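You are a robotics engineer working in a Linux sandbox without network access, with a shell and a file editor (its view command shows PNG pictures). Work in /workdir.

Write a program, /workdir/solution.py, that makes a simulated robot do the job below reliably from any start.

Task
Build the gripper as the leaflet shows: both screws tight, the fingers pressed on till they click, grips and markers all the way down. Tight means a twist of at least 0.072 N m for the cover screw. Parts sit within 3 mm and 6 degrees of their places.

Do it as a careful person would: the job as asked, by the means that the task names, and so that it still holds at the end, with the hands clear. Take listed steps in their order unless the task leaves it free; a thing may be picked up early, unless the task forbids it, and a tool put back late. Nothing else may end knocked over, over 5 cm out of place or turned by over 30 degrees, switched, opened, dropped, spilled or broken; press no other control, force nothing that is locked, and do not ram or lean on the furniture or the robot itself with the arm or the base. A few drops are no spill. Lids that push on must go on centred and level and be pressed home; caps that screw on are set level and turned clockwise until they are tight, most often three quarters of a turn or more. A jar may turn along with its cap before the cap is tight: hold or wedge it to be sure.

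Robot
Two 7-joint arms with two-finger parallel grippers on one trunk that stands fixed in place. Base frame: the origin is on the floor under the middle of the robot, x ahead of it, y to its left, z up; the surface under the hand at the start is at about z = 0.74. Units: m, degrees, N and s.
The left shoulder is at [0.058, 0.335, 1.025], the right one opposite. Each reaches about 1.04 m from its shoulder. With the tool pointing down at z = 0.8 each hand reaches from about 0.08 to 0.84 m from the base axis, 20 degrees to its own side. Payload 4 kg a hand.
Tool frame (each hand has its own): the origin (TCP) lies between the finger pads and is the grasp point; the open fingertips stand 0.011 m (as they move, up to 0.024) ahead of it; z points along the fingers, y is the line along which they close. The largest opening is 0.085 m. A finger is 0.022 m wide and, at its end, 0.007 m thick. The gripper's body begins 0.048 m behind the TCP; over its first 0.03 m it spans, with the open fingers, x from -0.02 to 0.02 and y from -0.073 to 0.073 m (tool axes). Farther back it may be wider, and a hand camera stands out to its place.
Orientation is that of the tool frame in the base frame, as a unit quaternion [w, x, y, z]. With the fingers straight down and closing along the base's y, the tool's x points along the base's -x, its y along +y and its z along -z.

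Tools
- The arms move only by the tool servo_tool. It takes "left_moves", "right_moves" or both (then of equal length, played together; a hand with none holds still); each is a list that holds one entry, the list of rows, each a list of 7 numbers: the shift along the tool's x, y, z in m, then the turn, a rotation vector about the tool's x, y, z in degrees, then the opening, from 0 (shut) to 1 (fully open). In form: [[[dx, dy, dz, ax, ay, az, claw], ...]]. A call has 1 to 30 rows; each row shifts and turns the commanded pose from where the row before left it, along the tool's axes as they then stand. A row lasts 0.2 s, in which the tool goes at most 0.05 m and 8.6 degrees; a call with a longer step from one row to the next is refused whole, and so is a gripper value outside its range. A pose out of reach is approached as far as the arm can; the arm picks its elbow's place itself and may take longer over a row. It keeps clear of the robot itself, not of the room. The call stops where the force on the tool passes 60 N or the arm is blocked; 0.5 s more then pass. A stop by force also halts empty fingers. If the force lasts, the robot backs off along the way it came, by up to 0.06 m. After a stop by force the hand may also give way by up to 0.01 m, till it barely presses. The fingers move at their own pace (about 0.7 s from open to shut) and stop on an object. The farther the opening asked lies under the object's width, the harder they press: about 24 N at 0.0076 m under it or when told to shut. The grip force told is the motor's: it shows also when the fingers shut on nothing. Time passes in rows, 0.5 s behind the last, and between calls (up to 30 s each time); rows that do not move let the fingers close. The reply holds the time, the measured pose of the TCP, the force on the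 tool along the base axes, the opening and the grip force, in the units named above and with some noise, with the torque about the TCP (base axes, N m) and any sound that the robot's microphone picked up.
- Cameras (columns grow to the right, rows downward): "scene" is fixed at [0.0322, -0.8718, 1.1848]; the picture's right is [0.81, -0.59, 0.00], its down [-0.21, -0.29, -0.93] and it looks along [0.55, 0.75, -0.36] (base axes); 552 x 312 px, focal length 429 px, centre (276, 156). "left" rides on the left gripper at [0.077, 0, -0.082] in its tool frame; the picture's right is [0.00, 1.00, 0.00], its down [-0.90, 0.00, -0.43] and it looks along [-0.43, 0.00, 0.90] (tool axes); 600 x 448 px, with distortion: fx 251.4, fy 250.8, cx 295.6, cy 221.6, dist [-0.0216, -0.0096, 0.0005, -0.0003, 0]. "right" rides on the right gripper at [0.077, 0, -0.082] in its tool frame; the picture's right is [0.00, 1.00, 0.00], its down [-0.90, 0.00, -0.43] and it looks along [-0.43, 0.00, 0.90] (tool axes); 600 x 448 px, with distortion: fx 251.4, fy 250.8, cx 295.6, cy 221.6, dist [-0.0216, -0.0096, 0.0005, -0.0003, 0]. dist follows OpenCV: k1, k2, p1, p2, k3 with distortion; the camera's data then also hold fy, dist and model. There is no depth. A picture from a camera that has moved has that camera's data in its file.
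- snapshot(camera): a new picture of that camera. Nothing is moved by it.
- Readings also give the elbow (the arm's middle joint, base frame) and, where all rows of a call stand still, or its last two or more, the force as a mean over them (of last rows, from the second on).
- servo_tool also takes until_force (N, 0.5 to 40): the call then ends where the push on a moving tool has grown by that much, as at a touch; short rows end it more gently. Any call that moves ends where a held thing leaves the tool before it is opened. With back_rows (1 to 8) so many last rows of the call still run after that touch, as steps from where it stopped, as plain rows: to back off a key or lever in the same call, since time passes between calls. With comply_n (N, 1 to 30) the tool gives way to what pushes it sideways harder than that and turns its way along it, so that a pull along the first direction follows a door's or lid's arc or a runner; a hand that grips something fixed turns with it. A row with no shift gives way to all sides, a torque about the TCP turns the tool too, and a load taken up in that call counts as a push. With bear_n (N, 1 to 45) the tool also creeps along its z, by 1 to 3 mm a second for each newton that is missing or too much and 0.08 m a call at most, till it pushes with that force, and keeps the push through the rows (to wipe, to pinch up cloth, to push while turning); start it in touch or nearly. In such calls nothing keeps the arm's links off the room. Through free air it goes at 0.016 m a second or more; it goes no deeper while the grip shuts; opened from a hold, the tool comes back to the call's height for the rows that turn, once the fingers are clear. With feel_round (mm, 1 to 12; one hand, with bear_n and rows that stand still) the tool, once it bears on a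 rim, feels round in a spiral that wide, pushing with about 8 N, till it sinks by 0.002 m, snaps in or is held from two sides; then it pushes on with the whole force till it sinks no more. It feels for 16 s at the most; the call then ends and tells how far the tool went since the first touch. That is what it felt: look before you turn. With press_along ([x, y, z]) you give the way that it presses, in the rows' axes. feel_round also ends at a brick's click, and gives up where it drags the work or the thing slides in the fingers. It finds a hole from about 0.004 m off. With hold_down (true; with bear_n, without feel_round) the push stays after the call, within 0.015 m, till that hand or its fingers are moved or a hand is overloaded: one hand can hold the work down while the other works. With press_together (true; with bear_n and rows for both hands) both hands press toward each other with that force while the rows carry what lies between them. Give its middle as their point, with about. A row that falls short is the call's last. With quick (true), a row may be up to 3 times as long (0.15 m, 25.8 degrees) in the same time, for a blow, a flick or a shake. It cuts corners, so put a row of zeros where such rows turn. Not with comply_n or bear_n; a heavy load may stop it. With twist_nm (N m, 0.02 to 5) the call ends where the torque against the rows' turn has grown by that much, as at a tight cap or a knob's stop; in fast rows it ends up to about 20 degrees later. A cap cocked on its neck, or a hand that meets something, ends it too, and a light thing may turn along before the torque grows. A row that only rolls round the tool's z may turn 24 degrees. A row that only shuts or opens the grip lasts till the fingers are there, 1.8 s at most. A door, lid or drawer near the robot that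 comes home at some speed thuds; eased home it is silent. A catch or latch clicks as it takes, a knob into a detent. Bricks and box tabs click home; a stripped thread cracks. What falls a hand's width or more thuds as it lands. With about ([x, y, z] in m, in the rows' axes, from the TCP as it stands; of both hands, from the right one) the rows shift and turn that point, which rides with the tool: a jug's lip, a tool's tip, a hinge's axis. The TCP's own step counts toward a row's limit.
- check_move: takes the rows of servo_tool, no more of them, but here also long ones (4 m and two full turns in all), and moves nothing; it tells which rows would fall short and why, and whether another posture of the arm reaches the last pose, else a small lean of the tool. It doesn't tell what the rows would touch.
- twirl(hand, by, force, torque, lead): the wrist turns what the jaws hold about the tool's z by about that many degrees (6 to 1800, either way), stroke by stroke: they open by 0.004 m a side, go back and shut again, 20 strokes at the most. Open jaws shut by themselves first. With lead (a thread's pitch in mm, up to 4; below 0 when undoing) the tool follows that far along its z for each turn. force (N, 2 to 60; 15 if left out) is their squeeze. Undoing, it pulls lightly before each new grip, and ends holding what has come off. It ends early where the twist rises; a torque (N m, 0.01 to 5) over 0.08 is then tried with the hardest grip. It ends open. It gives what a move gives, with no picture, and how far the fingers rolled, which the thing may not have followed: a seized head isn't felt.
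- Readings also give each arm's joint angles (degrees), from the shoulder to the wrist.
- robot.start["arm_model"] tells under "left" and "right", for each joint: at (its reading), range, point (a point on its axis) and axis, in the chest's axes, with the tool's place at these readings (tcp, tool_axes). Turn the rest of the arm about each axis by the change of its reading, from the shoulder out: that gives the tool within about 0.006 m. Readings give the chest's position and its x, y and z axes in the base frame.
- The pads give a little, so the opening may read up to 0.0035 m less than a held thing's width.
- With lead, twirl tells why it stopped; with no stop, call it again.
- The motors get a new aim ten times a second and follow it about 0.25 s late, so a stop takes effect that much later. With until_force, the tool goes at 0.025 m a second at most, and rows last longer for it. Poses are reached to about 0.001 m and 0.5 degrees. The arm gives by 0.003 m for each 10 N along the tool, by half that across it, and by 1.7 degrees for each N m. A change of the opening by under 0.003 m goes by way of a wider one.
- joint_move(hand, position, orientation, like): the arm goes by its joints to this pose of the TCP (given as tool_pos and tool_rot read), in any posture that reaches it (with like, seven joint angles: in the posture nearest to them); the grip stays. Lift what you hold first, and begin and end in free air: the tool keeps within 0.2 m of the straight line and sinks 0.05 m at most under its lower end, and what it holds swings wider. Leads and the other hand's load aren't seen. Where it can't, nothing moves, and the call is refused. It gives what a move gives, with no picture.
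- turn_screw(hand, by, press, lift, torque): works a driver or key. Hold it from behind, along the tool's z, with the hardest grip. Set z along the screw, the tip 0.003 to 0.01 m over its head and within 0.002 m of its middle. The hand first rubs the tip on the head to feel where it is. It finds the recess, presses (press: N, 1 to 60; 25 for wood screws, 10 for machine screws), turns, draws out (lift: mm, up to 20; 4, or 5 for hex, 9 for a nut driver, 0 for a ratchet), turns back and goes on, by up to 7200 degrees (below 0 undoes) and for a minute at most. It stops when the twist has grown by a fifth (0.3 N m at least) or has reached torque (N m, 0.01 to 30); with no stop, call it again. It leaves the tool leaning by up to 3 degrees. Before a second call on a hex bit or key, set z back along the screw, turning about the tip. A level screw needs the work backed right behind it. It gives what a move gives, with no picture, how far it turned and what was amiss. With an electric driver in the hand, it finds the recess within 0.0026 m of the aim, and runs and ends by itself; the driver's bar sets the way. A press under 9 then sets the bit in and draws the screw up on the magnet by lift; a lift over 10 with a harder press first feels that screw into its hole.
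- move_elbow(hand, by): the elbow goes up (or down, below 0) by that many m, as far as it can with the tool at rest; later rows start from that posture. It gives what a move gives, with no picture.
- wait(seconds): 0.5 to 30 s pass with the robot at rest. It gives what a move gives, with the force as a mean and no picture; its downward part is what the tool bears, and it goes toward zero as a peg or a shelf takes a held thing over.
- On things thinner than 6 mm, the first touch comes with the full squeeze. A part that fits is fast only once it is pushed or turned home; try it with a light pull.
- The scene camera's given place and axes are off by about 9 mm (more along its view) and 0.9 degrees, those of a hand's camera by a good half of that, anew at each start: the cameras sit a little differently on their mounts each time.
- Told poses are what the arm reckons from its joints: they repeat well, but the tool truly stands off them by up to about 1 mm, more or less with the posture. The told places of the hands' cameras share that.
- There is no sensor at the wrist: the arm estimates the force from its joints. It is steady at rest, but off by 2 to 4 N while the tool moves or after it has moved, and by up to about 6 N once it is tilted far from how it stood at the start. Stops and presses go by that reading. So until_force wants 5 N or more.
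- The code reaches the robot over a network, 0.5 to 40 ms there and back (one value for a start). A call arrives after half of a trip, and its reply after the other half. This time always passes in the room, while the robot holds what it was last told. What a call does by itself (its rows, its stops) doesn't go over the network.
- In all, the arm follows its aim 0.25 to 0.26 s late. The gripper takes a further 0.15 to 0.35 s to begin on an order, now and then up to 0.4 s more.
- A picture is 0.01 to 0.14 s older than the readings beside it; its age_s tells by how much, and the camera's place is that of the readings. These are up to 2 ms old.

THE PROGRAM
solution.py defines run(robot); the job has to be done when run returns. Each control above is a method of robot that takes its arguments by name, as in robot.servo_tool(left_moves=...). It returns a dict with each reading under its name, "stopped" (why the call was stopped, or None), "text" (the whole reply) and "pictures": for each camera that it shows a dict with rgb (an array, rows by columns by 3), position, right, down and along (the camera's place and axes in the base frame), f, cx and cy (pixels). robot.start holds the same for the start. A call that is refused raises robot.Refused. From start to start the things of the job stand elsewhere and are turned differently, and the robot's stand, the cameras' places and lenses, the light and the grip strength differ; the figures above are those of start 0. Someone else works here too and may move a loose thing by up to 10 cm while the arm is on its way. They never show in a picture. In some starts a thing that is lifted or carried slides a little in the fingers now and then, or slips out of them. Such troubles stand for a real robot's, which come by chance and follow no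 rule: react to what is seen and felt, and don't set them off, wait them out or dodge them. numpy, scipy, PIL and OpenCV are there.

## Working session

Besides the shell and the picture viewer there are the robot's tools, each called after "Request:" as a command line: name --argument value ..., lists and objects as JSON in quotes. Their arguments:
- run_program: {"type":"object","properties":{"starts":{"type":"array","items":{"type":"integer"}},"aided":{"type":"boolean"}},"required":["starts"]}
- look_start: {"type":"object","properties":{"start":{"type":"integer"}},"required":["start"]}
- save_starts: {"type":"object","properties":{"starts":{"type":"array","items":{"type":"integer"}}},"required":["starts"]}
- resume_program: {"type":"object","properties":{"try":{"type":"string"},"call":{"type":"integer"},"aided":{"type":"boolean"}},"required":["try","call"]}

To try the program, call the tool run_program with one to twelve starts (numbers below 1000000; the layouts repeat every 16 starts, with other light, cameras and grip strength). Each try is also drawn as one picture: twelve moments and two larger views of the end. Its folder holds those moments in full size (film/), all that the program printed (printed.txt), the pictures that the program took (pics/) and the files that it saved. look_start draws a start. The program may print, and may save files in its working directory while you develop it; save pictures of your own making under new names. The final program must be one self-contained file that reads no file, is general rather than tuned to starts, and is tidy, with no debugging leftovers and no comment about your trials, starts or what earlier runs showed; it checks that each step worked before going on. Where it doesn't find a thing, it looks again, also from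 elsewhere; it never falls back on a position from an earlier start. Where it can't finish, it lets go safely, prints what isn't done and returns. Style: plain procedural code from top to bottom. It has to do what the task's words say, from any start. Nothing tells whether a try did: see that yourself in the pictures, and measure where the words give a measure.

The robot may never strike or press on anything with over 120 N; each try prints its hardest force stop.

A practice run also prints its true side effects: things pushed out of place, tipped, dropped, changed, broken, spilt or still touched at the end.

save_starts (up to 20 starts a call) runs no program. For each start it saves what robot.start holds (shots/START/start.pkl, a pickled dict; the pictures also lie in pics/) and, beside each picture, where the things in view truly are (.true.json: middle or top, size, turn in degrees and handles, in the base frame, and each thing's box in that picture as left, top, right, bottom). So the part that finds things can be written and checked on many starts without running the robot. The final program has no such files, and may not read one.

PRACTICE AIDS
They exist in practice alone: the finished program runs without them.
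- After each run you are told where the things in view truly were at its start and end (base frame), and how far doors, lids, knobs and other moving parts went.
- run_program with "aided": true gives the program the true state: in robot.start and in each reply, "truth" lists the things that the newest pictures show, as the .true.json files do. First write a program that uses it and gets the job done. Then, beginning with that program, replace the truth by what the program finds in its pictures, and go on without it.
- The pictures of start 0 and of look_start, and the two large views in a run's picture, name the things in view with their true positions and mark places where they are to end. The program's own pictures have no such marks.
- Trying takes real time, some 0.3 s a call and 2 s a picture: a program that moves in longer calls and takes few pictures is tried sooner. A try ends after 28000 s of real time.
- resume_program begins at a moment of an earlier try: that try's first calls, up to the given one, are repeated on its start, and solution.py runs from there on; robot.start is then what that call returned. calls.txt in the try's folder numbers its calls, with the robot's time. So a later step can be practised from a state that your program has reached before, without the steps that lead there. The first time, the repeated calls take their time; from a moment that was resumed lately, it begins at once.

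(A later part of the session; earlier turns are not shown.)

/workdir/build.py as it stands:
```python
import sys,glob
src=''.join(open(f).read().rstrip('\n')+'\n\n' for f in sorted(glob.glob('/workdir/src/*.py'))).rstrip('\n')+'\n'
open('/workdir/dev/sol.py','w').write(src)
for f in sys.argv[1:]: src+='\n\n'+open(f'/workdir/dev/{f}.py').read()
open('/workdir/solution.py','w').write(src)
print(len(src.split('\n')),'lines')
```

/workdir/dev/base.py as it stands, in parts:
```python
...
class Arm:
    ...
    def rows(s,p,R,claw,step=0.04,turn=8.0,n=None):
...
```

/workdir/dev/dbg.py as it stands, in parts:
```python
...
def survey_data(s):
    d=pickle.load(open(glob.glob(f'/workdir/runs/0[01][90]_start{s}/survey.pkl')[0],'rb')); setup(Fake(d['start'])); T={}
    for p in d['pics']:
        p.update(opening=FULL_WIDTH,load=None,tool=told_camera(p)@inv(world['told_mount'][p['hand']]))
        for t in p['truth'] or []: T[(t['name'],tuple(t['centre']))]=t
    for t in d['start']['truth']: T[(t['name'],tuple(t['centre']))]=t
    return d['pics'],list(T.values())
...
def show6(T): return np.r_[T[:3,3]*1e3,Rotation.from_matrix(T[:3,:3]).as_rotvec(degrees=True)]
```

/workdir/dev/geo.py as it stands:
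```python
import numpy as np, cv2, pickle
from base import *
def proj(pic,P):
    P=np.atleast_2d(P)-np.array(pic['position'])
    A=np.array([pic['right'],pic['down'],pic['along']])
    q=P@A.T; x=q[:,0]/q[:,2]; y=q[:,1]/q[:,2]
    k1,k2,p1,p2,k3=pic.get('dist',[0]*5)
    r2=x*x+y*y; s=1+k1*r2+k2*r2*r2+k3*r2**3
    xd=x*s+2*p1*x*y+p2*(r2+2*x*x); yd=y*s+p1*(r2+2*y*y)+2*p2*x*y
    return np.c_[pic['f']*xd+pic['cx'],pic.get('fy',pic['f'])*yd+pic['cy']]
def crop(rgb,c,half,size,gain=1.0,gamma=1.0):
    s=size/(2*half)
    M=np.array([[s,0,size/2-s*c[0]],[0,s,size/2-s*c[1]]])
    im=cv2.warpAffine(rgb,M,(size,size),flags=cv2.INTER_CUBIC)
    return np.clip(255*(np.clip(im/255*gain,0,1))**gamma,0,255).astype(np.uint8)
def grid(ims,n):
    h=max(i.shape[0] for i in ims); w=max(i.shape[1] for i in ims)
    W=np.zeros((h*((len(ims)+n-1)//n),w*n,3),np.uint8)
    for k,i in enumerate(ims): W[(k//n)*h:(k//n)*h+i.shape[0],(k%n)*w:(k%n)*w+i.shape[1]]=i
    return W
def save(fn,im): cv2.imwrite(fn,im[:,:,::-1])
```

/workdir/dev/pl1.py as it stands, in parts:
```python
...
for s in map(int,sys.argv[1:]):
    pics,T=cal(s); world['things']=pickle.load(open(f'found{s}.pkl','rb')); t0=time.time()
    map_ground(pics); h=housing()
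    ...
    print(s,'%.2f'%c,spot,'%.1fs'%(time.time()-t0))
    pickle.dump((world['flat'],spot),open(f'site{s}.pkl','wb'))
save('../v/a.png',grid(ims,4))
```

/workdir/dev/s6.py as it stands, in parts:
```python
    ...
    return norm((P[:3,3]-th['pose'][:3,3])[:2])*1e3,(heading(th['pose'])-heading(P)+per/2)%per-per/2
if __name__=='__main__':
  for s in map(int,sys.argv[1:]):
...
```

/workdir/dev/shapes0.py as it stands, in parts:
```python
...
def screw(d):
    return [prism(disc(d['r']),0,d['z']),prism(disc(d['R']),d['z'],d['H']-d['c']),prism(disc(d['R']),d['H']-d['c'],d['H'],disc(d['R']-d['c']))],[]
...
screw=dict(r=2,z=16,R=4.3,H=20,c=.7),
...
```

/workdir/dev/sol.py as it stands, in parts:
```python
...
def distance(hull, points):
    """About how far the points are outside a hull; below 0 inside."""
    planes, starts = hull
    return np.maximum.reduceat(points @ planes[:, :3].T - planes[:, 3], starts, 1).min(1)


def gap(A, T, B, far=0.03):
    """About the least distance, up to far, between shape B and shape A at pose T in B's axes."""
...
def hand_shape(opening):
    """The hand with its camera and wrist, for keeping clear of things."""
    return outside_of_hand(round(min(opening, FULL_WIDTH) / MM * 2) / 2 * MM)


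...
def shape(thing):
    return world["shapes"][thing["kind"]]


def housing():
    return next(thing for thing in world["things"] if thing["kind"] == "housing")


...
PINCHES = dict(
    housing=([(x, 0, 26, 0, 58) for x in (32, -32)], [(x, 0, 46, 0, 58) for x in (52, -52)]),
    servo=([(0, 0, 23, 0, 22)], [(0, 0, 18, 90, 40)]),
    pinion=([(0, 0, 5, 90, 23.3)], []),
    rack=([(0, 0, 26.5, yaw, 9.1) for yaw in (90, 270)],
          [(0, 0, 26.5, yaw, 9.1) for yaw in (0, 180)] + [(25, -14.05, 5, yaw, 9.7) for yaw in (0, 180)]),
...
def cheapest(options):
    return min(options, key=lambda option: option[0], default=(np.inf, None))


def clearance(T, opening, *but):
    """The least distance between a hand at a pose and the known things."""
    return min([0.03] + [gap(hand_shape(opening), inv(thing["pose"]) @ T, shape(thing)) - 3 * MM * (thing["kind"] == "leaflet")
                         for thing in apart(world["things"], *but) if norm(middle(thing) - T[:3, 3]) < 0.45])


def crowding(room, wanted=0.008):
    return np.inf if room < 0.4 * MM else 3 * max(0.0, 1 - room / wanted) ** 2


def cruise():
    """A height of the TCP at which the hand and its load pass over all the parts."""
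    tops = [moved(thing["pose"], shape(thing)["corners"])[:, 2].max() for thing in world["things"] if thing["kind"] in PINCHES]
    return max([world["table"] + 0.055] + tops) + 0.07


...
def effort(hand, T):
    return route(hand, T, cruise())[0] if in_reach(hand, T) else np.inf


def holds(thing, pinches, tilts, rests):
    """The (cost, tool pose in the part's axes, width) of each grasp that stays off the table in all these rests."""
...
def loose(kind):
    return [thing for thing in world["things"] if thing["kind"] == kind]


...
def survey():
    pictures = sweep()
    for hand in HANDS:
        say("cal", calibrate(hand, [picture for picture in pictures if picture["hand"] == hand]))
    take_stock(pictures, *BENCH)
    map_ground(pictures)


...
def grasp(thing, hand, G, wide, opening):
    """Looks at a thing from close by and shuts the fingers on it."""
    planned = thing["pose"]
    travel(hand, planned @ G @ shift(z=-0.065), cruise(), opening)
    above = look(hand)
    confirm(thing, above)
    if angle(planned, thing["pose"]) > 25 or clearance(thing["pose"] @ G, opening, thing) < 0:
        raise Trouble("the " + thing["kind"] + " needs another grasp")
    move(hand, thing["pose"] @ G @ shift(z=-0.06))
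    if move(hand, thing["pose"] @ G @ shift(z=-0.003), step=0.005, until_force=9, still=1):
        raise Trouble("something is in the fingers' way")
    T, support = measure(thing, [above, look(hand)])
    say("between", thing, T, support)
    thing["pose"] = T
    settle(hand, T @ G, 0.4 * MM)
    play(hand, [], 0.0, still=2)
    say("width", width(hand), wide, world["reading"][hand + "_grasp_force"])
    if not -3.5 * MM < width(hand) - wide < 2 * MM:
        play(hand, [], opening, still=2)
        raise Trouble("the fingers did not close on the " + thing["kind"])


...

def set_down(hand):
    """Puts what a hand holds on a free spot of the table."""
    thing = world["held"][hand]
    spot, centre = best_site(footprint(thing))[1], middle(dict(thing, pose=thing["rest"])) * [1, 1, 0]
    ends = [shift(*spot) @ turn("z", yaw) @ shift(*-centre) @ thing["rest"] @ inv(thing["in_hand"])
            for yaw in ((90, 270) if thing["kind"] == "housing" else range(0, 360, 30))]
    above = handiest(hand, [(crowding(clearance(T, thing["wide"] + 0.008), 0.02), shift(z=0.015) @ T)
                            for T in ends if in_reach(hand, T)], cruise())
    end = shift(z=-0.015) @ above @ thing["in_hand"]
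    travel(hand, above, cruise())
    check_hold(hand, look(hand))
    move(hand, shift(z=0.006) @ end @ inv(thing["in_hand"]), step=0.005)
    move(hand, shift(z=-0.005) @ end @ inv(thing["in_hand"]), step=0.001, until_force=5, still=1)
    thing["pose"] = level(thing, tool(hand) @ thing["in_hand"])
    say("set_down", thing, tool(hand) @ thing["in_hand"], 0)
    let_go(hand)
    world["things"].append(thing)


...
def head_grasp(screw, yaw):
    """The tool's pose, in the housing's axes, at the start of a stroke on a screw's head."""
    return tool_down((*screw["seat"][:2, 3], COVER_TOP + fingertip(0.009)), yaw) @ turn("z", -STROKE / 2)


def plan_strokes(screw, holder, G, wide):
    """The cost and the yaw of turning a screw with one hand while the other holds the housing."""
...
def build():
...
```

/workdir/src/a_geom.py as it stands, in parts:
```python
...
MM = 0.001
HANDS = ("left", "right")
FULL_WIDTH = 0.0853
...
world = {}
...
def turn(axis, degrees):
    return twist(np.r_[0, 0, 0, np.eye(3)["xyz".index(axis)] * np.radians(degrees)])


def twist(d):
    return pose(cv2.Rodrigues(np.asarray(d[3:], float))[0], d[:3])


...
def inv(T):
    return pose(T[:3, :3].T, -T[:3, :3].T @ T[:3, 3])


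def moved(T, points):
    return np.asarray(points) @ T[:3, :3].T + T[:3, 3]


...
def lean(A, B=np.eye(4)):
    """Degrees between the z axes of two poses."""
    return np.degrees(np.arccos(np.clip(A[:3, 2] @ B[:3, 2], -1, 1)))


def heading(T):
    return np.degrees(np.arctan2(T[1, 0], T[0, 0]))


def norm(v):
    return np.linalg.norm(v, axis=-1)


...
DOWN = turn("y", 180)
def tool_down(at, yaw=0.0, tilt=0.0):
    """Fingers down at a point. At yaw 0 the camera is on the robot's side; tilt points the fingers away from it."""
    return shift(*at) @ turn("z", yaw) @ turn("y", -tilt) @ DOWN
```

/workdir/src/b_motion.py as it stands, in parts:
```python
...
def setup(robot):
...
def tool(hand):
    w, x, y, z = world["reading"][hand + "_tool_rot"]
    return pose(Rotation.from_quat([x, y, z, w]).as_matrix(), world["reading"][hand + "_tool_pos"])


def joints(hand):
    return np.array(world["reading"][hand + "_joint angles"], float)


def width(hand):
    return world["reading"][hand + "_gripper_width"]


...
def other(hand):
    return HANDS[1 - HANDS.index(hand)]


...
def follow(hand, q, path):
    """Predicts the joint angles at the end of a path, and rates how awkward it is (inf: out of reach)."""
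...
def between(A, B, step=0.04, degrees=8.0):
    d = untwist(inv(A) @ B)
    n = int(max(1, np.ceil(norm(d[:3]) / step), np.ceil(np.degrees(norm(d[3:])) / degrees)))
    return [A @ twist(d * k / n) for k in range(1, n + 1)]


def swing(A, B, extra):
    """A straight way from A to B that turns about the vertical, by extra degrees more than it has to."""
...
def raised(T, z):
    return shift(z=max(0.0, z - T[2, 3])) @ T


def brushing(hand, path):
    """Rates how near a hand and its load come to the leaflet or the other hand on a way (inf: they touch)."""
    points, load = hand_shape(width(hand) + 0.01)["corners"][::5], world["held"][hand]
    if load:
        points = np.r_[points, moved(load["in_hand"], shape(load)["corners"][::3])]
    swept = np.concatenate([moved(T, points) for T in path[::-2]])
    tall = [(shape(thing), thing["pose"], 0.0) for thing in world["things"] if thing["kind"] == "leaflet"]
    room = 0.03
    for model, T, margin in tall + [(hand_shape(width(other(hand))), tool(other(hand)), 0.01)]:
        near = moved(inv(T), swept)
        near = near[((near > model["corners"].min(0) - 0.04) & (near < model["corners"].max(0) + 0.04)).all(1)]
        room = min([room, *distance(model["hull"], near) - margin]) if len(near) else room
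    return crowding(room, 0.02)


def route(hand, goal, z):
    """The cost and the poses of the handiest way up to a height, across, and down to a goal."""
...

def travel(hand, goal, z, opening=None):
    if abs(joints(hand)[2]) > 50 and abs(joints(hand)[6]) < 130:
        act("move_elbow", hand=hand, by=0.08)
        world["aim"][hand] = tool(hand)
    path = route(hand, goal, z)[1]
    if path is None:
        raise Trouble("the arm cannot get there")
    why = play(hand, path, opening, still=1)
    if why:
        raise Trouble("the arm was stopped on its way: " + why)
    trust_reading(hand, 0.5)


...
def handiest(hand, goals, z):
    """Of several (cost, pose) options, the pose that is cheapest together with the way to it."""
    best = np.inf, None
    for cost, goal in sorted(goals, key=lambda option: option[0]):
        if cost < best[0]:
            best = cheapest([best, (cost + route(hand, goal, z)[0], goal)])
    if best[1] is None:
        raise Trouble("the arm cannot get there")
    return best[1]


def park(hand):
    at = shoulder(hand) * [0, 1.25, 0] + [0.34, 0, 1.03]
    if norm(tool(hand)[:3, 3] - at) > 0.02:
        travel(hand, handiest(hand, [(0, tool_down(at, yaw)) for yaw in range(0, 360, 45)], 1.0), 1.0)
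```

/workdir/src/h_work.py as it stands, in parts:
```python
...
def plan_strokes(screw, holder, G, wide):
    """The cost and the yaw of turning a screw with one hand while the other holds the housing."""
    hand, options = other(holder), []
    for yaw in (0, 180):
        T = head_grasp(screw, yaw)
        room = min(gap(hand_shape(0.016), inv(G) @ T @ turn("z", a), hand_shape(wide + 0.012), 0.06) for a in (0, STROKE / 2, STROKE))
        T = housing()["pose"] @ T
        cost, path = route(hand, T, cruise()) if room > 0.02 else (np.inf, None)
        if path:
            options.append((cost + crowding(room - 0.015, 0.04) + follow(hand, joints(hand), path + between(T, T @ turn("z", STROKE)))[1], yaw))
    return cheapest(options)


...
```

```bash
cd /workdir/dev && cat > fake.py <<'E'
from dbg import *
import traceback
class Kin:
    class Refused(Exception): pass
    def __init__(s,st): s.start=st; s.r=dict(st); s.r['text']=''; s.r['stopped']=None; s.t=0; s.wide=0; s.T={}
    def put(s,h,T):
        q=Rotation.from_matrix(T[:3,:3]).as_quat(); s.r[h+'_tool_rot']=[q[3],*q[:3]]; s.r[h+'_tool_pos']=T[:3,3]
    def servo_tool(s,**kw):
        h='left' if 'left_moves' in kw else 'right'; rows=kw[h+'_moves'][0]; T=tool(h); path=[]; assert 1<=len(rows)<=30
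        for r in rows:
            assert norm(np.array(r[:3]))<=.05 and (norm(np.array(r[3:6]))<=8.6 or (norm(np.array(r[:5]))<1e-6 and abs(r[5])<=24)),r
            T=T@twist(np.array(r[:6])*np.repeat([1,np.pi/180],3)); path.append(T)
        q,aw=follow(h,joints(h),path)
        if aw==np.inf: print('   fake: awkward inf',h,q.round())
        s.r[h+'_joint angles']=q; s.put(h,T); s.t+=.2*len(rows)+.5
        s.r[h+'_gripper_width']=max(rows[-1][6]*FULL_WIDTH,s.wide if rows[-1][6]==0 and not world['held'][h] else world['held'][h]['wide'] if world['held'][h] else 0)
        s.r['text']='heard: snap' if 'until_force' in kw else ''; s.r['t']=s.t
        return dict(s.r)
    def move_elbow(s,**kw): return dict(s.r,text='')
    def twirl(s,**kw): return dict(s.r,text='')
def say(tag,*a):
    if tag in('plan','TROUBLE','brace','recover'): OUT.append(tag[0]+':'+(' '.join([a[0][:4],'%.1f'%a[1],a[2][0][0]+('%d'%a[2][2] if a[2][2] else '') if a[2] else '-']) if tag=='plan' else str(a)))
    if tag=='set_down': OUT.append('SET %s %s'%(a[0]['kind'],np.round(a[1][:2,3],2)))
sol.say=say
_grasp=sol.grasp
def grasp(thing,hand,G,wide,opening):
    world['robot'].wide=wide
    if lean(thing['pose']@G,DOWN)>8: OUT.append('tilt%d'%lean(thing['pose']@G,DOWN))
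    _grasp(thing,hand,G,wide,opening)
sol.grasp=grasp; sol.look=lambda h:None
for n in 'confirm check_hold check_work check_parent survey'.split(): setattr(sol,n,lambda *a:None)
sol.measure=lambda th,*a:(th['pose'],1); sol.fit_fitted=lambda *a:(np.eye(4),1)
if __name__=='__main__':
  for s in map(int,sys.argv[1:]):
    OUT=[]; d=pickle.load(open(glob.glob(f'/workdir/runs/0[01][90]_start{s}/survey.pkl')[0],'rb')); k=Kin(d['start']); setup(k); del d
    world['things']=pickle.load(open(f'found{s}.pkl','rb')); world['flat']=pickle.load(open(f'site{s}.pkl','rb'))[0]; t0=time.time()
    try: build()
    except Exception as e: traceback.print_exc(limit=-4)
    print(s,'%.0fs sim %.0f'%(time.time()-t0,k.t),'|'.join(OUT),flush=True)
E
export OMP_NUM_THREADS=1; timeout 500 python fake.py 0 1 2>&1 | cut -c1-1500 | tail -30
```

```text
0 39s sim 676 SET housing [ 0.33 -0.03]|p:serv 1.8 r|p:pini 1.1 r|p:rack 0.8 r|p:rack inf -|tilt30|SET rack [0.35 0.17]|p:rack inf -|SET rack [0.35 0.17]|p:rack 0.8 r|p:cove 1.6 r|p:scre 0.9 r|p:scre 1.1 r|b:('right', 0, np.float64(50.0))|tilt50|b:('left', 180, np.float64(50.000000000000014))|tilt50|p:fing 1.1 r|p:fing inf -|SET finger [ 0.49 -0.01]|p:fing 2.5 l|p:grip 4.5 l|p:grip inf -|SET grip [ 0.42 -0.  ]|p:grip 0.5 r|p:mark 1.1 r|p:mark 2.0 r
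Traceback (most recent call last):
  File "/workdir/dev/sol.py", line 1619, in build
    insist(tighten, screw)
    ~~~~~~^^^^^^^^^^^^^^^^
  File "/workdir/dev/sol.py", line 1378, in insist
    return step(*args)
  File "/workdir/dev/sol.py", line 1573, in tighten
    travel(hand, goal, cruise() if aside else goal[2, 3], 0.015)
    ~~~~~~^^^^^^^^^^^^^^^^^^^^^^^^^^^^^^^^^^^^^^^^^^^^^^^^^^^^^^
  File "/workdir/dev/sol.py", line 277, in travel
    raise Trouble("the arm cannot get there")
sol.Trouble: the arm cannot get there
1 35s sim 339 SET housing [ 0.39 -0.02]|p:serv 0.4 l|p:pini inf -|tilt13|SET pinion [0.36 0.13]|p:pini 1.1 l|p:rack 2.0 l|p:rack inf -|SET rack [0.32 0.11]|p:rack 1.1 r|p:cove 1.5 r|p:scre 0.9 r|p:scre 1.0 r|b:('right', 180, np.float64(40.00000000000001))|tilt40|T:('the arm cannot get there',)|b:('right', 180, np.float64(40.00000000000001))|tilt40|T:('the arm cannot get there',)|b:('right', 180, np.float64(40.00000000000001))|tilt40|T:('the arm cannot get there',)|b:('right', 180, np.float64(40.00000000000001))|tilt40|T:('the arm cannot get there',)|b:('right', 180, np.float64(40.00000000000001))|tilt40|T:('the arm cannot get there',)|b:('right', 180, np.float64(40.00000000000001))|tilt40|T:('the arm cannot get there',)|b:('right', 180, np.float64(40.00000000000001))|tilt40|T:('the arm cannot get there',)|b:('right', 180, np.float64(40.00000000000001))|tilt40
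```

```bash
cd /workdir/dev && cat > pl3.py <<'E'
from fake import *
d=pickle.load(open(glob.glob(f'/workdir/runs/0[01][90]_start0/survey.pkl')[0],'rb')); k=Kin(d['start']); setup(k)
print(world['arm']['left']['range'].T)
for h in HANDS: park(h); print(joints(h),heading(tool(h)@DOWN))
for h in HANDS:
  for at in ((.33,-.1),(.33,0),(.33,.1),(.39,-.1),(.39,0),(.39,.1),(.5,0)):
    out=[]
    for yaw in range(-180,180,30):
        c,p=route(h,tool_down((*at,.82),yaw),.9); out.append('%4.1f'%c)
    c,p=route(h,tool_down((*at,.82),90 if h=='left' else -90),.9)
    print(h,at,' '.join(out),follow(h,joints(h),p)[0].round() if p else '')
E
export OMP_NUM_THREADS=1; timeout 500 python pl3.py
```

```text
[[-175. -126. -175.    2. -175. -117. -175.]
 [ 175.  126.  175.  145.  175.  117.  175.]]
[-47.55   0.56 -29.73 109.2    0.29  70.31 152.75] 44.999999999999986
[-37.66   0.23 -19.63 109.46   0.09  70.32 107.97] -90.00000000199998
left (0.33, -0.1)  0.5  0.6  0.7  0.8  0.4  0.4  0.4  0.4  0.4  0.4  0.4  0.4 [ 38.  46. -34.  91.  30.  53.   8.]
left (0.33, 0)  0.5  0.6  0.7  0.8  0.4  0.3  0.3  0.3  0.3  0.3  0.3  0.4 [ 28.  39. -34. 107.  31.  43.  11.]
left (0.33, 0.1)  0.5  0.6  0.7  0.8  1.5  0.3  0.3  0.3  0.3  0.3  0.3  0.4 [ 15.  32. -34. 121.  31.  36.  19.]
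left (0.39, -0.1)  0.5  0.6  0.7  0.8  0.4  0.4  0.4  0.4  0.4  0.4  0.4  0.4 [ 35.  49. -31.  83.  28.  56.  16.]
left (0.39, 0)  0.5  0.6  0.7  0.8  0.5  0.3  0.3  0.3  0.3  0.3  0.3  0.4 [ 25.  42. -31.  99.  28.  47.  21.]
left (0.39, 0.1)  0.5  0.6  0.7  0.8  1.0  0.3  0.3  0.3  0.3  0.3  0.3  0.4 [ 13.  35. -31. 112.  28.  40.  29.]
left (0.5, 0)  0.5  0.6  0.7  0.8  0.8  0.3  0.3  0.3  0.3  0.3  0.3  0.4 [ 22.  49. -27.  81.  24.  56.  35.]
right (0.33, -0.1)  0.3  0.3  0.3  0.3  0.3  0.3  0.3  0.5  2.1  0.6  0.5  0.5 [ 17.  32. -32. 121.  29.  35.  21.]
right (0.33, 0)  0.3  0.3  0.3  0.3  0.3  0.3  0.3  0.5  0.5  0.6  0.5  0.5 [ 28.  38. -34. 107.  30.  43.  11.]
right (0.33, 0.1)  0.4  0.4  0.4  0.4  0.4  0.4  0.4  0.5  0.5  0.6  0.5  0.5 [ 38.  46. -34.  91.  31.  53.   7.]
right (0.39, -0.1)  0.3  0.3  0.3  0.3  0.3  0.3  0.3  0.5  0.8  0.6  0.5  0.5 [ 14.  35. -30. 112.  27.  39.  30.]
right (0.39, 0)  0.3  0.3  0.3  0.3  0.3  0.3  0.3  0.5  0.8  0.6  0.5  0.5 [ 25.  42. -31.  99.  28.  47.  21.]
right (0.39, 0.1)  0.4  0.4  0.4  0.4  0.4  0.4  0.4  0.5  0.5  0.6  0.5  0.5 [ 35.  49. -32.  83.  29.  56.  16.]
right (0.5, 0)  0.3  0.3  0.3  0.3  0.3  0.3  0.3  0.5  0.7  0.6  0.5  0.5 [ 22.  49. -28.  81.  25.  56.  35.]
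```

```bash
cd /workdir && python - <<'E'
p='/workdir/src/b_motion.py'; s=open(p).read()
a=s.index('def brushing'); b=s.index('def travel')
s=s[:a]+'''def brushing(hand, path, mate):
    """Rates how near a hand and its load come on a way to the leaflet, or to the other hand at the pose mate."""
    points, load = hand_shape(width(hand) + 0.01)["corners"][::5], world["held"][hand]
    if load:
        points = np.r_[points, moved(load["in_hand"], shape(load)["corners"][::3])]
    swept, room = np.concatenate([moved(T, points) for T in path[::-2]]), 0.03
    tall = [(shape(thing), thing["pose"], 0.0) for thing in loose("leaflet")]
    for model, T, margin in tall + [(hand_shape(width(other(hand))), mate, 0.01)] * (mate is not None):
        near = moved(inv(T), swept)
        near = near[((near > model["corners"].min(0) - 0.04) & (near < model["corners"].max(0) + 0.04)).all(1)]
        if len(near):
            room = min(room, distance(model["hull"], near).min() - margin)
    return crowding(room, 0.02)


def route(hand, goal, z, mate=None):
    """The cost and the poses of the handiest way up to a height, across, and down to a goal."""
    start = world["aim"][hand]
    A, B = raised(start, z), raised(goal, z)
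    rise = between(start, A) if A[2, 3] > start[2, 3] + MM else []
    sink = between(B, goal) if B[2, 3] > goal[2, 3] + MM else []
    best = np.inf, None
    for extra in (0, 360, -360):
        path = rise + swing(A, B, extra) + sink
        if len(path) / 40 < best[0] and len(path) < len(rise + sink) + 52:
            cost = len(path) / 40 + follow(hand, joints(hand), path)[1]
            if cost < best[0]:
                best = cheapest([best, (cost + brushing(hand, path[len(rise):], mate), path)])
    return best


'''+s[b:]
s=s.replace("path = route(hand, goal, z)[1]","path = route(hand, goal, z, tool(other(hand)))[1]")
s=s.replace("cost + route(hand, goal, z)[0]","cost + route(hand, goal, z, tool(other(hand)))[0]")
open(p,'w').write(s)
p='/workdir/src/h_work.py'; s=open(p).read()
s=s.replace('route(hand, T, cruise()) if room','route(hand, T, cruise(), housing()["pose"] @ G) if room')
open(p,'w').write(s)
E
python build.py; cd dev; export OMP_NUM_THREADS=1; (timeout 570 python fake.py 0 1 2 3 4 5 6 7 > o1.txt 2>&1 &  timeout 570 python fake.py 8 9 10 11 12 13 14 15 > o2.txt 2>&1; wait); cat o1.txt o2.txt | sed 's/np.float64//g; s/\.0000000*[0-9]*//g' | cut -c1-600
```

```text
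1637 lines
Traceback (most recent call last):
  File "/workdir/dev/sol.py", line 1379, in insist
    return step(*args)
  File "/workdir/dev/sol.py", line 1501, in add
    seat = take_aim(hand, parent, place @ S)
  File "/workdir/dev/sol.py", line 1438, in take_aim
    travel(hand, raised(goal @ shift(y=aside), cruise()) if aside else goal, min(cruise(), tool(hand)[2, 3]) if pictures else cruise())
    ~~~~~~^^^^^^^^^^^^^^^^^^^^^^^^^^^^^^^^^^^^^^^^^^^^^^^^^^^^^^^^^^^^^^^^^^^^^^^^^^^^^^^^^^^^^^^^^^^^^^^^^^^^^^^^^^^^^^^^^^^^^^^^^^^^^
  File "/workdir/dev/sol.py", line 278, in travel
    raise Trouble("the arm cannot get there")
sol.Trouble: the arm cannot get there
0 60s sim 377 SET housing [ 0.33 -0.03]|p:serv 0.8 l|p:pini 1.3 r|T:('the arm cannot get there',)|SET pinion [0.41 0.  ]|p:pini 1.3 r|p:rack 0.8 r|p:rack inf -|tilt44|SET rack [0.34 0.16]|p:rack 1.6 r|p:cove 1.5 l|p:scre 1.2 r|p:scre 1.0 r|T:('the arm cannot get there',)|SET screw [ 0.42 -0.  ]|p:scre 1.2 r|T:('the arm cannot get there',)|SET screw [ 0.42 -0.  ]|p:scre 1.2 r|T:('the arm cannot get there',)|SET screw [ 0.42 -0.  ]|p:scre 1.2 r|T:('the arm cannot get there',)|SET screw [ 0.42 -0.  ]|p:scre 1.2 r|T:('the arm cannot get there',)|SET screw [ 0.42 -0.  ]|p:scre 1.2 r|T:('the arm can
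   fake: awkward inf right [  9.  69.  43.  13. -41. 100.  44.]
1 34s sim 699 SET housing [ 0.39 -0.02]|p:serv 0.4 l|p:pini inf -|tilt13|SET pinion [0.36 0.13]|p:pini 1.1 l|p:rack 1.2 r|p:rack 0.6 r|p:cove 1.5 r|p:scre 0.9 r|p:scre 1.0 r|b:('left', 180, (50.0))|tilt50|b:('right', 180, (50))|tilt50|p:fing 0.8 l|p:fing 3.7 r|T:('the finger cannot be fitted as it is held',)|SET finger [0.37 0.14]|p:fing 0.8 r|p:grip inf -|tilt15|SET grip [0.36 0.12]|p:grip 0.8 r|p:grip inf -|tilt60|SET grip [0.36 0.12]|p:grip 0.8 r|p:mark 2.3 r|p:mark 3.8 r
Traceback (most recent call last):
  File "/workdir/dev/fake.py", line 37, in <module>
    try: build()
         ~~~~~^^
  File "/workdir/dev/sol.py", line 1620, in build
    insist(tighten, screw)
    ~~~~~~^^^^^^^^^^^^^^^^
  File "/workdir/dev/sol.py", line 1379, in insist
    return step(*args)
  File "/workdir/dev/sol.py", line 1567, in tighten
    raise Trouble("the housing cannot be held for screwing")
sol.Trouble: the housing cannot be held for screwing
2 31s sim 231 SET housing [ 0.36 -0.13]|p:serv 0.5 l|p:pini 0.9 l|p:rack 0.9 l|p:rack 1.5 r|p:cove 1.5 l|p:scre 0.9 l|p:scre 0.9 l|b:('right', 180, (50.0))|tilt50|T:('the arm cannot get there',)|b:('right', 180, (50.0))|tilt50|T:('the arm cannot get there',)|T:('the housing cannot be held for screwing',)|T:('the housing cannot be held for screwing',)|T:('the housing cannot be held for screwing',)|T:('the housing cannot be held for screwing',)|T:('the housing cannot be held for screwing',)
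Traceback (most recent call last):
  File "/workdir/dev/sol.py", line 1379, in insist
    return step(*args)
  File "/workdir/dev/sol.py", line 1501, in add
    seat = take_aim(hand, parent, place @ S)
  File "/workdir/dev/sol.py", line 1438, in take_aim
    travel(hand, raised(goal @ shift(y=aside), cruise()) if aside else goal, min(cruise(), tool(hand)[2, 3]) if pictures else cruise())
    ~~~~~~^^^^^^^^^^^^^^^^^^^^^^^^^^^^^^^^^^^^^^^^^^^^^^^^^^^^^^^^^^^^^^^^^^^^^^^^^^^^^^^^^^^^^^^^^^^^^^^^^^^^^^^^^^^^^^^^^^^^^^^^^^^^^
  File "/workdir/dev/sol.py", line 278, in travel
    raise Trouble("the arm cannot get there")
sol.Trouble: the arm cannot get there
3 50s sim 320 SET housing [ 0.33 -0.07]|p:serv 0.5 l|p:pini 0.8 l|p:rack 0.8 l|p:rack 0.6 r|p:cove 1.5 l|p:scre 0.9 l|p:scre 1.2 r|T:('the arm cannot get there',)|SET screw [0.42 0.03]|p:scre 1.1 r|T:('the arm cannot get there',)|SET screw [0.42 0.03]|p:scre 1.1 r|T:('the arm cannot get there',)|SET screw [0.42 0.03]|p:scre 1.1 r|T:('the arm cannot get there',)|SET screw [0.42 0.03]|p:scre 1.1 r|T:('the arm cannot get there',)|SET screw [0.42 0.03]|p:scre 1.1 r|T:('the arm cannot get there',)|SET screw [0.42 0.03]|p:scre 1.1 r|T:('the arm cannot get there',)|SET screw [0.42 0.03]|p:scre 1.1 r
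Traceback (most recent call last):
  File "/workdir/dev/fake.py", line 37, in <module>
    try: build()
         ~~~~~^^
  File "/workdir/dev/sol.py", line 1620, in build
    insist(tighten, screw)
    ~~~~~~^^^^^^^^^^^^^^^^
  File "/workdir/dev/sol.py", line 1379, in insist
    return step(*args)
  File "/workdir/dev/sol.py", line 1567, in tighten
    raise Trouble("the housing cannot be held for screwing")
sol.Trouble: the housing cannot be held for screwing
4 40s sim 320 SET housing [0.38 0.05]|p:serv 0.4 r|p:pini 0.9 r|p:rack 0.9 r|p:rack 2.3 l|p:cove 1.5 l|p:scre 1.2 r|p:scre 0.9 r|b:('left', 180, (50.0))|tilt50|T:('the housing cannot be held for screwing',)|T:('the housing cannot be held for screwing',)|T:('the housing cannot be held for screwing',)|T:('the housing cannot be held for screwing',)|T:('the housing cannot be held for screwing',)|T:('the housing cannot be held for screwing',)|T:('the housing cannot be held for screwing',)
   fake: awkward inf left [ 36.  70. -10.  12.  11.  97.  52.]
5 56s sim 742 SET housing [0.39 0.02]|p:serv 0.4 r|p:pini inf -|tilt15|SET pinion [ 0.34 -0.13]|p:pini 1.1 r|p:rack 1.3 r|p:rack inf -|tilt16|SET rack [ 0.35 -0.16]|p:rack 0.9 r|p:cove 1.5 r|p:scre 0.9 r|p:scre 1.1 r|b:('right', 180, (50.0))|tilt50|b:('left', 0, (50))|tilt50|p:fing 1.4 r|p:fing inf -|tilt14|SET finger [ 0.37 -0.12]|p:fing 0.9 l|p:grip 0.4 l|p:grip 3.8 l|T:('the grip cannot be fitted as it is held',)|SET grip [ 0.36 -0.12]|p:grip 0.8 l|p:mark inf -|tilt16|SET marker [ 0.36 -0.12]|p:mark 1.6 l|p:mark inf -|tilt45|SET marker [ 0.36 -0.12]|p:mark 7.2 l|T:('the marker cannot be fit
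Traceback (most recent call last):
  File "/workdir/dev/sol.py", line 1379, in insist
    return step(*args)
  File "/workdir/dev/sol.py", line 1501, in add
    seat = take_aim(hand, parent, place @ S)
  File "/workdir/dev/sol.py", line 1438, in take_aim
    travel(hand, raised(goal @ shift(y=aside), cruise()) if aside else goal, min(cruise(), tool(hand)[2, 3]) if pictures else cruise())
    ~~~~~~^^^^^^^^^^^^^^^^^^^^^^^^^^^^^^^^^^^^^^^^^^^^^^^^^^^^^^^^^^^^^^^^^^^^^^^^^^^^^^^^^^^^^^^^^^^^^^^^^^^^^^^^^^^^^^^^^^^^^^^^^^^^^
  File "/workdir/dev/sol.py", line 278, in travel
    raise Trouble("the arm cannot get there")
sol.Trouble: the arm cannot get there
6 34s sim 720 SET housing [0.51 0.  ]|p:serv 0.4 l|p:pini 3.2 r|p:rack 1.1 r|p:rack 0.4 r|p:cove 1.4 r|p:scre 1.0 r|p:scre 1.1 r|b:('right', 180, (40))|tilt40|b:('left', 0, (40))|tilt40|p:fing 0.9 r|p:fing 5.0 r|p:grip 0.6 r|p:grip 0.4 r|p:mark 0.5 r|p:mark 1.7 r|T:('the arm cannot get there',)|SET marker [ 0.39 -0.01]|p:mark 0.7 r|T:('the arm cannot get there',)|SET marker [ 0.39 -0.01]|p:mark 0.7 r|T:('the arm cannot get there',)|SET marker [ 0.39 -0.01]|p:mark 0.7 r|T:('the arm cannot get there',)|SET marker [ 0.39 -0.01]|p:mark 0.7 r|T:('the arm cannot get there',)|SET marker [ 0.39 -0.01]
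Traceback (most recent call last):
  File "/workdir/dev/sol.py", line 1172, in search
    take_stock(look_round(spot), spot[:2] - 0.15, spot[:2] + 0.15, [kind])
    ~~~~~~~~~~^^^^^^^^^^^^^^^^^^^^^^^^^^^^^^^^^^^^^^^^^^^^^^^^^^^^^^^^^^^^
  File "/workdir/dev/sol.py", line 1117, in take_stock
    if thing["kind"] != "leaflet" and present(thing, pictures, thing["pose"]) < 0.45:
                                      ~~~~~~~^^^^^^^^^^^^^^^^^^^^^^^^^^^^^^^^
  File "/workdir/dev/sol.py", line 1102, in present
    yes, seen = showing([(picture, colour_map(picture)) for picture in pictures], moved(T, shape(thing)["probes"]), -1)
                                   ~~~~~~~~~~^^^^^^^^^
  File "/workdir/dev/sol.py", line 770, in colour_map
    if "colours" not in picture:
       ^^^^^^^^^^^^^^^^^^^^^^^^
TypeError: argument of type 'NoneType' is not iterable
7 22s sim 222 SET housing [ 0.34 -0.05]|p:serv 0.7 l|p:pini 3.7 r|p:rack 0.9 l|p:rack inf -|tilt14|SET rack [0.33 0.11]|p:rack 1.8 l|p:cove 1.6 l|p:scre 9.8 r|T:('the screw cannot be fitted as it is held',)|r:('the arm cannot get there',)|p:scre 8.1 r15|tilt13|T:('the arm cannot get there',)|r:('the arm cannot get there',)
Traceback (most recent call last):
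  File "/workdir/dev/fake.py", line 37, in <module>
    try: build()
         ~~~~~^^
  File "/workdir/dev/sol.py", line 1620, in build
    insist(tighten, screw)
    ~~~~~~^^^^^^^^^^^^^^^^
  File "/workdir/dev/sol.py", line 1379, in insist
    return step(*args)
  File "/workdir/dev/sol.py", line 1567, in tighten
    raise Trouble("the housing cannot be held for screwing")
sol.Trouble: the housing cannot be held for screwing
8 32s sim 203 SET housing [ 0.37 -0.09]|p:serv 0.5 r|p:pini 1.0 r|p:rack 0.7 r|p:rack 1.4 l|p:cove 1.5 l|p:scre 1.1 r|p:scre 2.7 l|T:('the housing cannot be held for screwing',)|T:('the housing cannot be held for screwing',)|T:('the housing cannot be held for screwing',)|T:('the housing cannot be held for screwing',)|T:('the housing cannot be held for screwing',)|T:('the housing cannot be held for screwing',)|T:('the housing cannot be held for screwing',)
Traceback (most recent call last):
  File "/workdir/dev/sol.py", line 1379, in insist
    return step(*args)
  File "/workdir/dev/sol.py", line 1562, in tighten
    park(hand)
    ~~~~^^^^^^
  File "/workdir/dev/sol.py", line 304, in park
    travel(hand, handiest(hand, [(0, tool_down(at, yaw)) for yaw in range(0, 360, 45)], 1.0), 1.0)
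                 ~~~~~~~~^^^^^^^^^^^^^^^^^^^^^^^^^^^^^^^^^^^^^^^^^^^^^^^^^^^^^^^^^^^^^^^^^^^
  File "/workdir/dev/sol.py", line 297, in handiest
    raise Trouble("the arm cannot get there")
sol.Trouble: the arm cannot get there
9 31s sim 288 SET housing [0.38 0.04]|p:serv 0.4 l|p:pini 0.9 l|p:rack 0.8 l|p:rack 1.4 r|p:cove 3.1 l|p:scre 1.9 r|p:scre 2.7 r15|tilt15|b:('right', 0, (50.0))|tilt50|T:('the arm cannot get there',)|b:('right', 0, (50.0))|tilt50|T:('the arm cannot get there',)|b:('right', 0, (50.0))|tilt50|T:('the arm cannot get there',)|b:('right', 0, (50.0))|tilt50|T:('the arm cannot get there',)|b:('right', 0, (50.0))|tilt50|T:('the arm cannot get there',)|b:('right', 0, (50.0))|tilt50|T:('the arm cannot get there',)|T:('the arm cannot get there',)
Traceback (most recent call last):
  File "/workdir/dev/fake.py", line 37, in <module>
    try: build()
         ~~~~~^^
  File "/workdir/dev/sol.py", line 1620, in build
    insist(tighten, screw)
    ~~~~~~^^^^^^^^^^^^^^^^
  File "/workdir/dev/sol.py", line 1379, in insist
    return step(*args)
  File "/workdir/dev/sol.py", line 1567, in tighten
    raise Trouble("the housing cannot be held for screwing")
sol.Trouble: the housing cannot be held for screwing
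10 35s sim 199 SET housing [ 0.39 -0.03]|p:serv 1.5 l|p:pini 1.3 r|p:rack 0.7 r|p:rack 1.6 l|p:cove 1.4 l|p:scre 1.3 r|p:scre 3.1 r15|tilt15|T:('the housing cannot be held for screwing',)|T:('the housing cannot be held for screwing',)|T:('the housing cannot be held for screwing',)|T:('the housing cannot be held for screwing',)|T:('the housing cannot be held for screwing',)|T:('the housing cannot be held for screwing',)|T:('the housing cannot be held for screwing',)
Traceback (most recent call last):
  File "/workdir/dev/sol.py", line 1417, in fetch
    pick(thing, np.eye(4), *plan)
    ~~~~^^^^^^^^^^^^^^^^^^^^^^^^^
  File "/workdir/dev/sol.py", line 1296, in pick
    park(other(hand))
    ~~~~^^^^^^^^^^^^^
  File "/workdir/dev/sol.py", line 304, in park
    travel(hand, handiest(hand, [(0, tool_down(at, yaw)) for yaw in range(0, 360, 45)], 1.0), 1.0)
                 ~~~~~~~~^^^^^^^^^^^^^^^^^^^^^^^^^^^^^^^^^^^^^^^^^^^^^^^^^^^^^^^^^^^^^^^^^^^
  File "/workdir/dev/sol.py", line 297, in handiest
    raise Trouble("the arm cannot get there")
sol.Trouble: the arm cannot get there
11 43s sim 596 SET housing [0.39 0.01]|p:serv 0.5 r|p:pini 1.0 r|p:rack 0.8 r|p:rack 0.6 r|p:cove inf -|tilt15|SET cover [0.34 0.21]|p:cove 1.7 r|p:scre 0.9 r|p:scre 1.1 r|b:('right', 0, (59.99999999999999))|tilt59|b:('left', 180, (50))|tilt50|p:fing 1.7 l|p:fing 0.5 l|p:grip 0.4 l|p:grip 3.6 r|p:mark 2.6 l|T:('the arm cannot get there',)|p:mark 2.6 l|T:('the arm cannot get there',)|p:mark 2.6 l|T:('the arm cannot get there',)|p:mark 2.6 l|T:('the arm cannot get there',)|p:mark 2.6 l|T:('the arm cannot get there',)|p:mark 2.6 l|T:('the arm cannot get there',)|p:mark 2.6 l|T:('the arm cannot ge
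Traceback (most recent call last):
  File "/workdir/dev/sol.py", line 1379, in insist
    return step(*args)
  File "/workdir/dev/sol.py", line 1562, in tighten
    park(hand)
    ~~~~^^^^^^
  File "/workdir/dev/sol.py", line 304, in park
    travel(hand, handiest(hand, [(0, tool_down(at, yaw)) for yaw in range(0, 360, 45)], 1.0), 1.0)
                 ~~~~~~~~^^^^^^^^^^^^^^^^^^^^^^^^^^^^^^^^^^^^^^^^^^^^^^^^^^^^^^^^^^^^^^^^^^^
  File "/workdir/dev/sol.py", line 297, in handiest
    raise Trouble("the arm cannot get there")
sol.Trouble: the arm cannot get there
12 38s sim 425 SET housing [ 0.39 -0.01]|p:serv 0.6 r|p:pini 1.0 r|p:rack 0.8 r|p:rack 0.8 l|p:cove 1.3 r|p:scre 1.0 r|p:scre 1.1 r|T:('the arm cannot get there',)|SET screw [ 0.49 -0.01]|p:scre 1.0 r|b:('right', 0, (50.0))|tilt50|b:('left', 0, (50))|tilt50|T:('the arm cannot get there',)|b:('left', 0, (50))|tilt50|T:('the arm cannot get there',)|b:('left', 0, (50))|tilt50|T:('the arm cannot get there',)|b:('left', 0, (50))|tilt50|T:('the arm cannot get there',)|b:('left', 0, (50))|tilt50|T:('the arm cannot get there',)|b:('left', 0, (50))|tilt50|T:('the arm cannot get there',)|T:('the arm can
Traceback (most recent call last):
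  File "/workdir/dev/fake.py", line 37, in <module>
    try: build()
         ~~~~~^^
  File "/workdir/dev/sol.py", line 1620, in build
    insist(tighten, screw)
    ~~~~~~^^^^^^^^^^^^^^^^
  File "/workdir/dev/sol.py", line 1379, in insist
    return step(*args)
  File "/workdir/dev/sol.py", line 1567, in tighten
    raise Trouble("the housing cannot be held for screwing")
sol.Trouble: the housing cannot be held for screwing
13 42s sim 334 SET housing [ 0.37 -0.03]|p:serv 0.5 l|p:pini 0.9 l|p:rack 0.8 l|p:rack 1.6 r|p:cove 1.4 l|p:scre 0.9 l|p:scre 4.3 r15|tilt14|b:('right', 180, (50.0))|tilt50|T:('the housing cannot be held for screwing',)|T:('the housing cannot be held for screwing',)|T:('the housing cannot be held for screwing',)|T:('the housing cannot be held for screwing',)|T:('the housing cannot be held for screwing',)|T:('the housing cannot be held for screwing',)|T:('the housing cannot be held for screwing',)
Traceback (most recent call last):
  File "/workdir/dev/sol.py", line 1620, in build
    insist(tighten, screw)
    ~~~~~~^^^^^^^^^^^^^^^^
  File "/workdir/dev/sol.py", line 1379, in insist
    return step(*args)
  File "/workdir/dev/sol.py", line 1574, in tighten
    travel(hand, goal, cruise() if aside else goal[2, 3], 0.015)
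    ~~~~~~^^^^^^^^^^^^^^^^^^^^^^^^^^^^^^^^^^^^^^^^^^^^^^^^^^^^^^
  File "/workdir/dev/sol.py", line 278, in travel
    raise Trouble("the arm cannot get there")
sol.Trouble: the arm cannot get there
14 39s sim 410 SET housing [ 0.39 -0.01]|p:serv 0.4 r|p:pini 1.0 r|p:rack 0.8 r|p:rack 0.4 r|p:cove 1.4 r|p:scre 0.9 r|p:scre 1.1 r|b:('right', 0, (40))|tilt40|b:('left', 0, (59.99999999999999))|tilt59|T:('the arm cannot get there',)|b:('left', 0, (59.99999999999999))|tilt59|T:('the arm cannot get there',)|b:('left', 0, (50))|tilt50|T:('the arm cannot get there',)|b:('left', 0, (50))|tilt50|T:('the arm cannot get there',)|b:('left', 0, (50))|tilt50|T:('the arm cannot get there',)|b:('left', 0, (50))|tilt50|T:('the arm cannot get there',)|b:('left', 0, (50))|tilt50|T:('the arm cannot get there'
Traceback (most recent call last):
  File "/workdir/dev/sol.py", line 1379, in insist
    return step(*args)
  File "/workdir/dev/sol.py", line 1501, in add
    seat = take_aim(hand, parent, place @ S)
  File "/workdir/dev/sol.py", line 1438, in take_aim
    travel(hand, raised(goal @ shift(y=aside), cruise()) if aside else goal, min(cruise(), tool(hand)[2, 3]) if pictures else cruise())
    ~~~~~~^^^^^^^^^^^^^^^^^^^^^^^^^^^^^^^^^^^^^^^^^^^^^^^^^^^^^^^^^^^^^^^^^^^^^^^^^^^^^^^^^^^^^^^^^^^^^^^^^^^^^^^^^^^^^^^^^^^^^^^^^^^^^
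  File "/workdir/dev/sol.py", line 278, in travel
    raise Trouble("the arm cannot get there")
sol.Trouble: the arm cannot get there
15 51s sim 367 SET housing [0.35 0.13]|p:serv inf -|tilt15|SET servo [ 0.36 -0.09]|p:serv 0.5 l|p:pini 2.0 r|p:rack 0.9 r|p:rack inf -|tilt15|SET rack [ 0.35 -0.07]|p:rack 1.1 l|p:cove 1.5 r|p:scre 1.0 r|p:scre 1.2 l|T:('the arm cannot get there',)|SET screw [ 0.36 -0.07]|p:scre 1.0 l|T:('the arm cannot get there',)|SET screw [ 0.36 -0.07]|p:scre 1.0 l|T:('the arm cannot get there',)|SET screw [ 0.36 -0.07]|p:scre 1.0 l|T:('the arm cannot get there',)|SET screw [ 0.36 -0.07]|p:scre 1.0 l|T:('the arm cannot get there',)|SET screw [ 0.36 -0.07]|p:scre 1.0 l|T:('the arm cannot get there',)|SET sc
```

```bash
cd /workdir/dev && cat > pl4.py <<'E'
import fake
from fake import *
s=int(sys.argv[1]); fake.OUT=[]
d=pickle.load(open(glob.glob(f'/workdir/runs/0[01][90]_start{s}/survey.pkl')[0],'rb')); k=Kin(d['start']); setup(k); del d
world['things']=pickle.load(open(f'found{s}.pkl','rb')); world['flat']=pickle.load(open(f'site{s}.pkl','rb'))[0]
_travel=sol.travel
def travel(hand,goal,z,opening=None):
    try: _travel(hand,goal,z,opening)
    except Trouble:
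        print('FAIL',hand,joints(hand).round(),show6(world['aim'][hand]@DOWN),show6(goal@DOWN),z)
        A,B=raised(world['aim'][hand],z),raised(goal,z)
        for e in (0,360,-360):
            p=between(world['aim'][hand],A)+swing(A,B,e)+between(B,goal); q,a=follow(hand,joints(hand),p); print(e,len(p),q.round(),a,brushing(hand,p,tool(other(hand))))
        sys.exit()
sol.travel=travel
_t=sol.tighten
def tighten(screw):
    for h in HANDS: park(h)
    work=housing()
    for c,G,w in holds(work, PINCHES["housing"][1], (-60, -50, -40, 40, 50, 60), [np.eye(4)]):
        if G[0,3]*screw['seat'][0,3]<0 and G[0,2]*screw['seat'][0,3]>0:
            T=work['pose']@G; h='left' if T[1,3]>work['pose'][1,3] else 'right'; p=route(h,T,cruise())[1]
            print(h,round(lean(G,DOWN)),'cam up' if G[2,0]>0 else 'cam down','%.1f'%c,'clear %.3f'%clearance(T,.08,work),'effort %.1f'%effort(h,T),follow(h,joints(h),p)[0].round() if p else '',plan_strokes(screw,h,G,w),[round(min(gap(hand_shape(0.016), inv(G) @ head_grasp(screw,y) @ turn("z", a), hand_shape(.07), 0.06) for a in (0,42,84)),3) for y in (0,180)])
    _t(screw)
sol.tighten=tighten
try: build()
except Trouble as e: print(e)
E
export OMP_NUM_THREADS=1; (timeout 200 python pl4.py 0 | head -8; timeout 200 python pl4.py 2 | head -14 ) > o1.txt 2>&1 & (timeout 200 python pl4.py 10 | head -6;  timeout 200 python pl4.py 9 | head -10) > o2.txt 2>&1; wait; cat o1.txt o2.txt | sed 's/np.float64//g' | cut -c1-200 | grep -v -E "^Traceback|^  File|^    |BrokenPipe|Exception ignored"
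```

```text
FAIL right [-13.  40.   9. 105.  -9.  34.  25.] [ 498.03 -484.97  785.94   -2.87    1.86  176.93] [291.   -38.9  864.     0.    -0.   102.86] 0.8640000000000001
0 14 [  72.   24.   27.  117.  -16.   42. -112.] 0.0 0.0
360 38 [  4.  55. -83. 114.  60.  71. 172.] 2.8627488910251886 0.0
-360 55 [  67.   73.  111.  124.  -67.   97. -172.] inf 0.0
right 60 cam up 2.4 clear 0.030 effort 1.7 [-50.  64. -35. 127. -45.  32. 160.] ((2.5094429185049787), 180) [(0.025), (0.041)]
right 50 cam up 2.0 clear 0.030 effort 1.3 [-48.  59. -42. 130. -37.  21. 144.] ((3.7742187061516024), 180) [(0.008), (0.025)]
right 40 cam up 1.6 clear 0.030 effort 0.8 [-44.  52. -46. 132. -20.  14. 119.] (inf, None) [(-0.014), (0.01)]
right 40 cam down 1.6 clear 0.027 effort 0.9 [-44.  52. -46. 132. -20.  14. -61.] ((2.3319252676893143), 180) [(0.027), (0.044)]
right 50 cam down 2.0 clear 0.016 effort 0.9 [-51.  61. -47. 130. -24.  18. -48.] ((2.1247365478715565), 180) [(0.043), (0.058)]
right 60 cam down 2.8 clear 0.014 effort 0.9 [-56.  70. -46. 127. -26.  25. -39.] ((2.1247365478715565), 180) [(0.051), (0.057)]
FAIL left [ 71. -13.  77. 112.  13.  72. -43.] [ 340.   418.9 1030.    -0.    -0.  -135. ] [360.   -40.   883.89  -0.    -0.   -48.  ] 0.8848
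0 13 [  85.   42.   57.   96.  -39.   64. -149.] 1.1055498641796526 0.0
360 56 [ 130.    5.  135.  120.  -13.   62. -166.] inf 0.0
-360 35 [175. -41. 107. 105.  46.  64.  99.] inf 0.0
right 60 cam up 2.4 clear 0.030 effort inf  (inf, None) [(0.025), (0.041)]
right 50 cam up 2.0 clear 0.030 effort 3.9 [-45.  84. -74. 127.  81.  25.  17.] (inf, None) [(0.008), (0.025)]
right 40 cam up 1.6 clear 0.030 effort 2.3 [-24.  52. -44. 128. -52.   9. 135.] (inf, None) [(-0.014), (0.01)]
right 40 cam down 1.6 clear 0.030 effort 0.3 [ -5.  43. -17. 128. -81.  29. -18.] (inf, None) [(0.027), (0.044)]
right 50 cam down 2.0 clear 0.030 effort 0.4 [ -6.  49.  -8. 129. -86.  44.  -4.] (inf, None) [(0.043), (0.058)]
right 60 cam down 2.8 clear 0.030 effort 0.7 [ -8.  56.  -4. 127. -86.  57.   3.] (inf, None) [(0.051), (0.057)]
right 60 cam up 2.4 clear 0.030 effort 4.6 [-34.  82. -61. 127. 156.   4. -55.] ((1.961866374670954), 0) [(0.025), (0.041)]
right 50 cam up 2.0 clear 0.030 effort 3.9 [-26.  68. -57. 128. 166.   5. -79.] ((4.47432820222548), 180) [(0.008), (0.025)]
right 40 cam up 1.6 clear 0.030 effort inf  (inf, None) [(-0.014), (0.01)]
right 40 cam down 1.6 clear 0.028 effort inf  ((1.7597107728494281), 0) [(0.027), (0.044)]
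right 50 cam down 2.0 clear 0.019 effort 1.5 [   7.   48.   -7.  129. -100.   44.   -2.] ((0.5254108573558821), 0) [(0.043), (0.058)]
right 60 cam down 2.8 clear 0.014 effort 2.4 [  10.   55.    4.  129. -100.   64.    5.] ((0.2841153415967334), 0) [(0.051), (0.057)]
FAIL left [-14.  -0.   3. 110.   0.  70.  18.] [ 340.    418.65 1030.      0.      0.   -180.  ] [380.   130.   883.89   0.    -0.   132.  ] 0.8848
0 10 [ 17.  23. -19. 113.  10.  46.   6.] 0.0 0.0
360 40 [  80.   48.  104.  119.  -48.   79. -171.] inf 0.0
-360 51 [ -37.   58. -105.  116.   55.   87.  174.] inf 0.0
```

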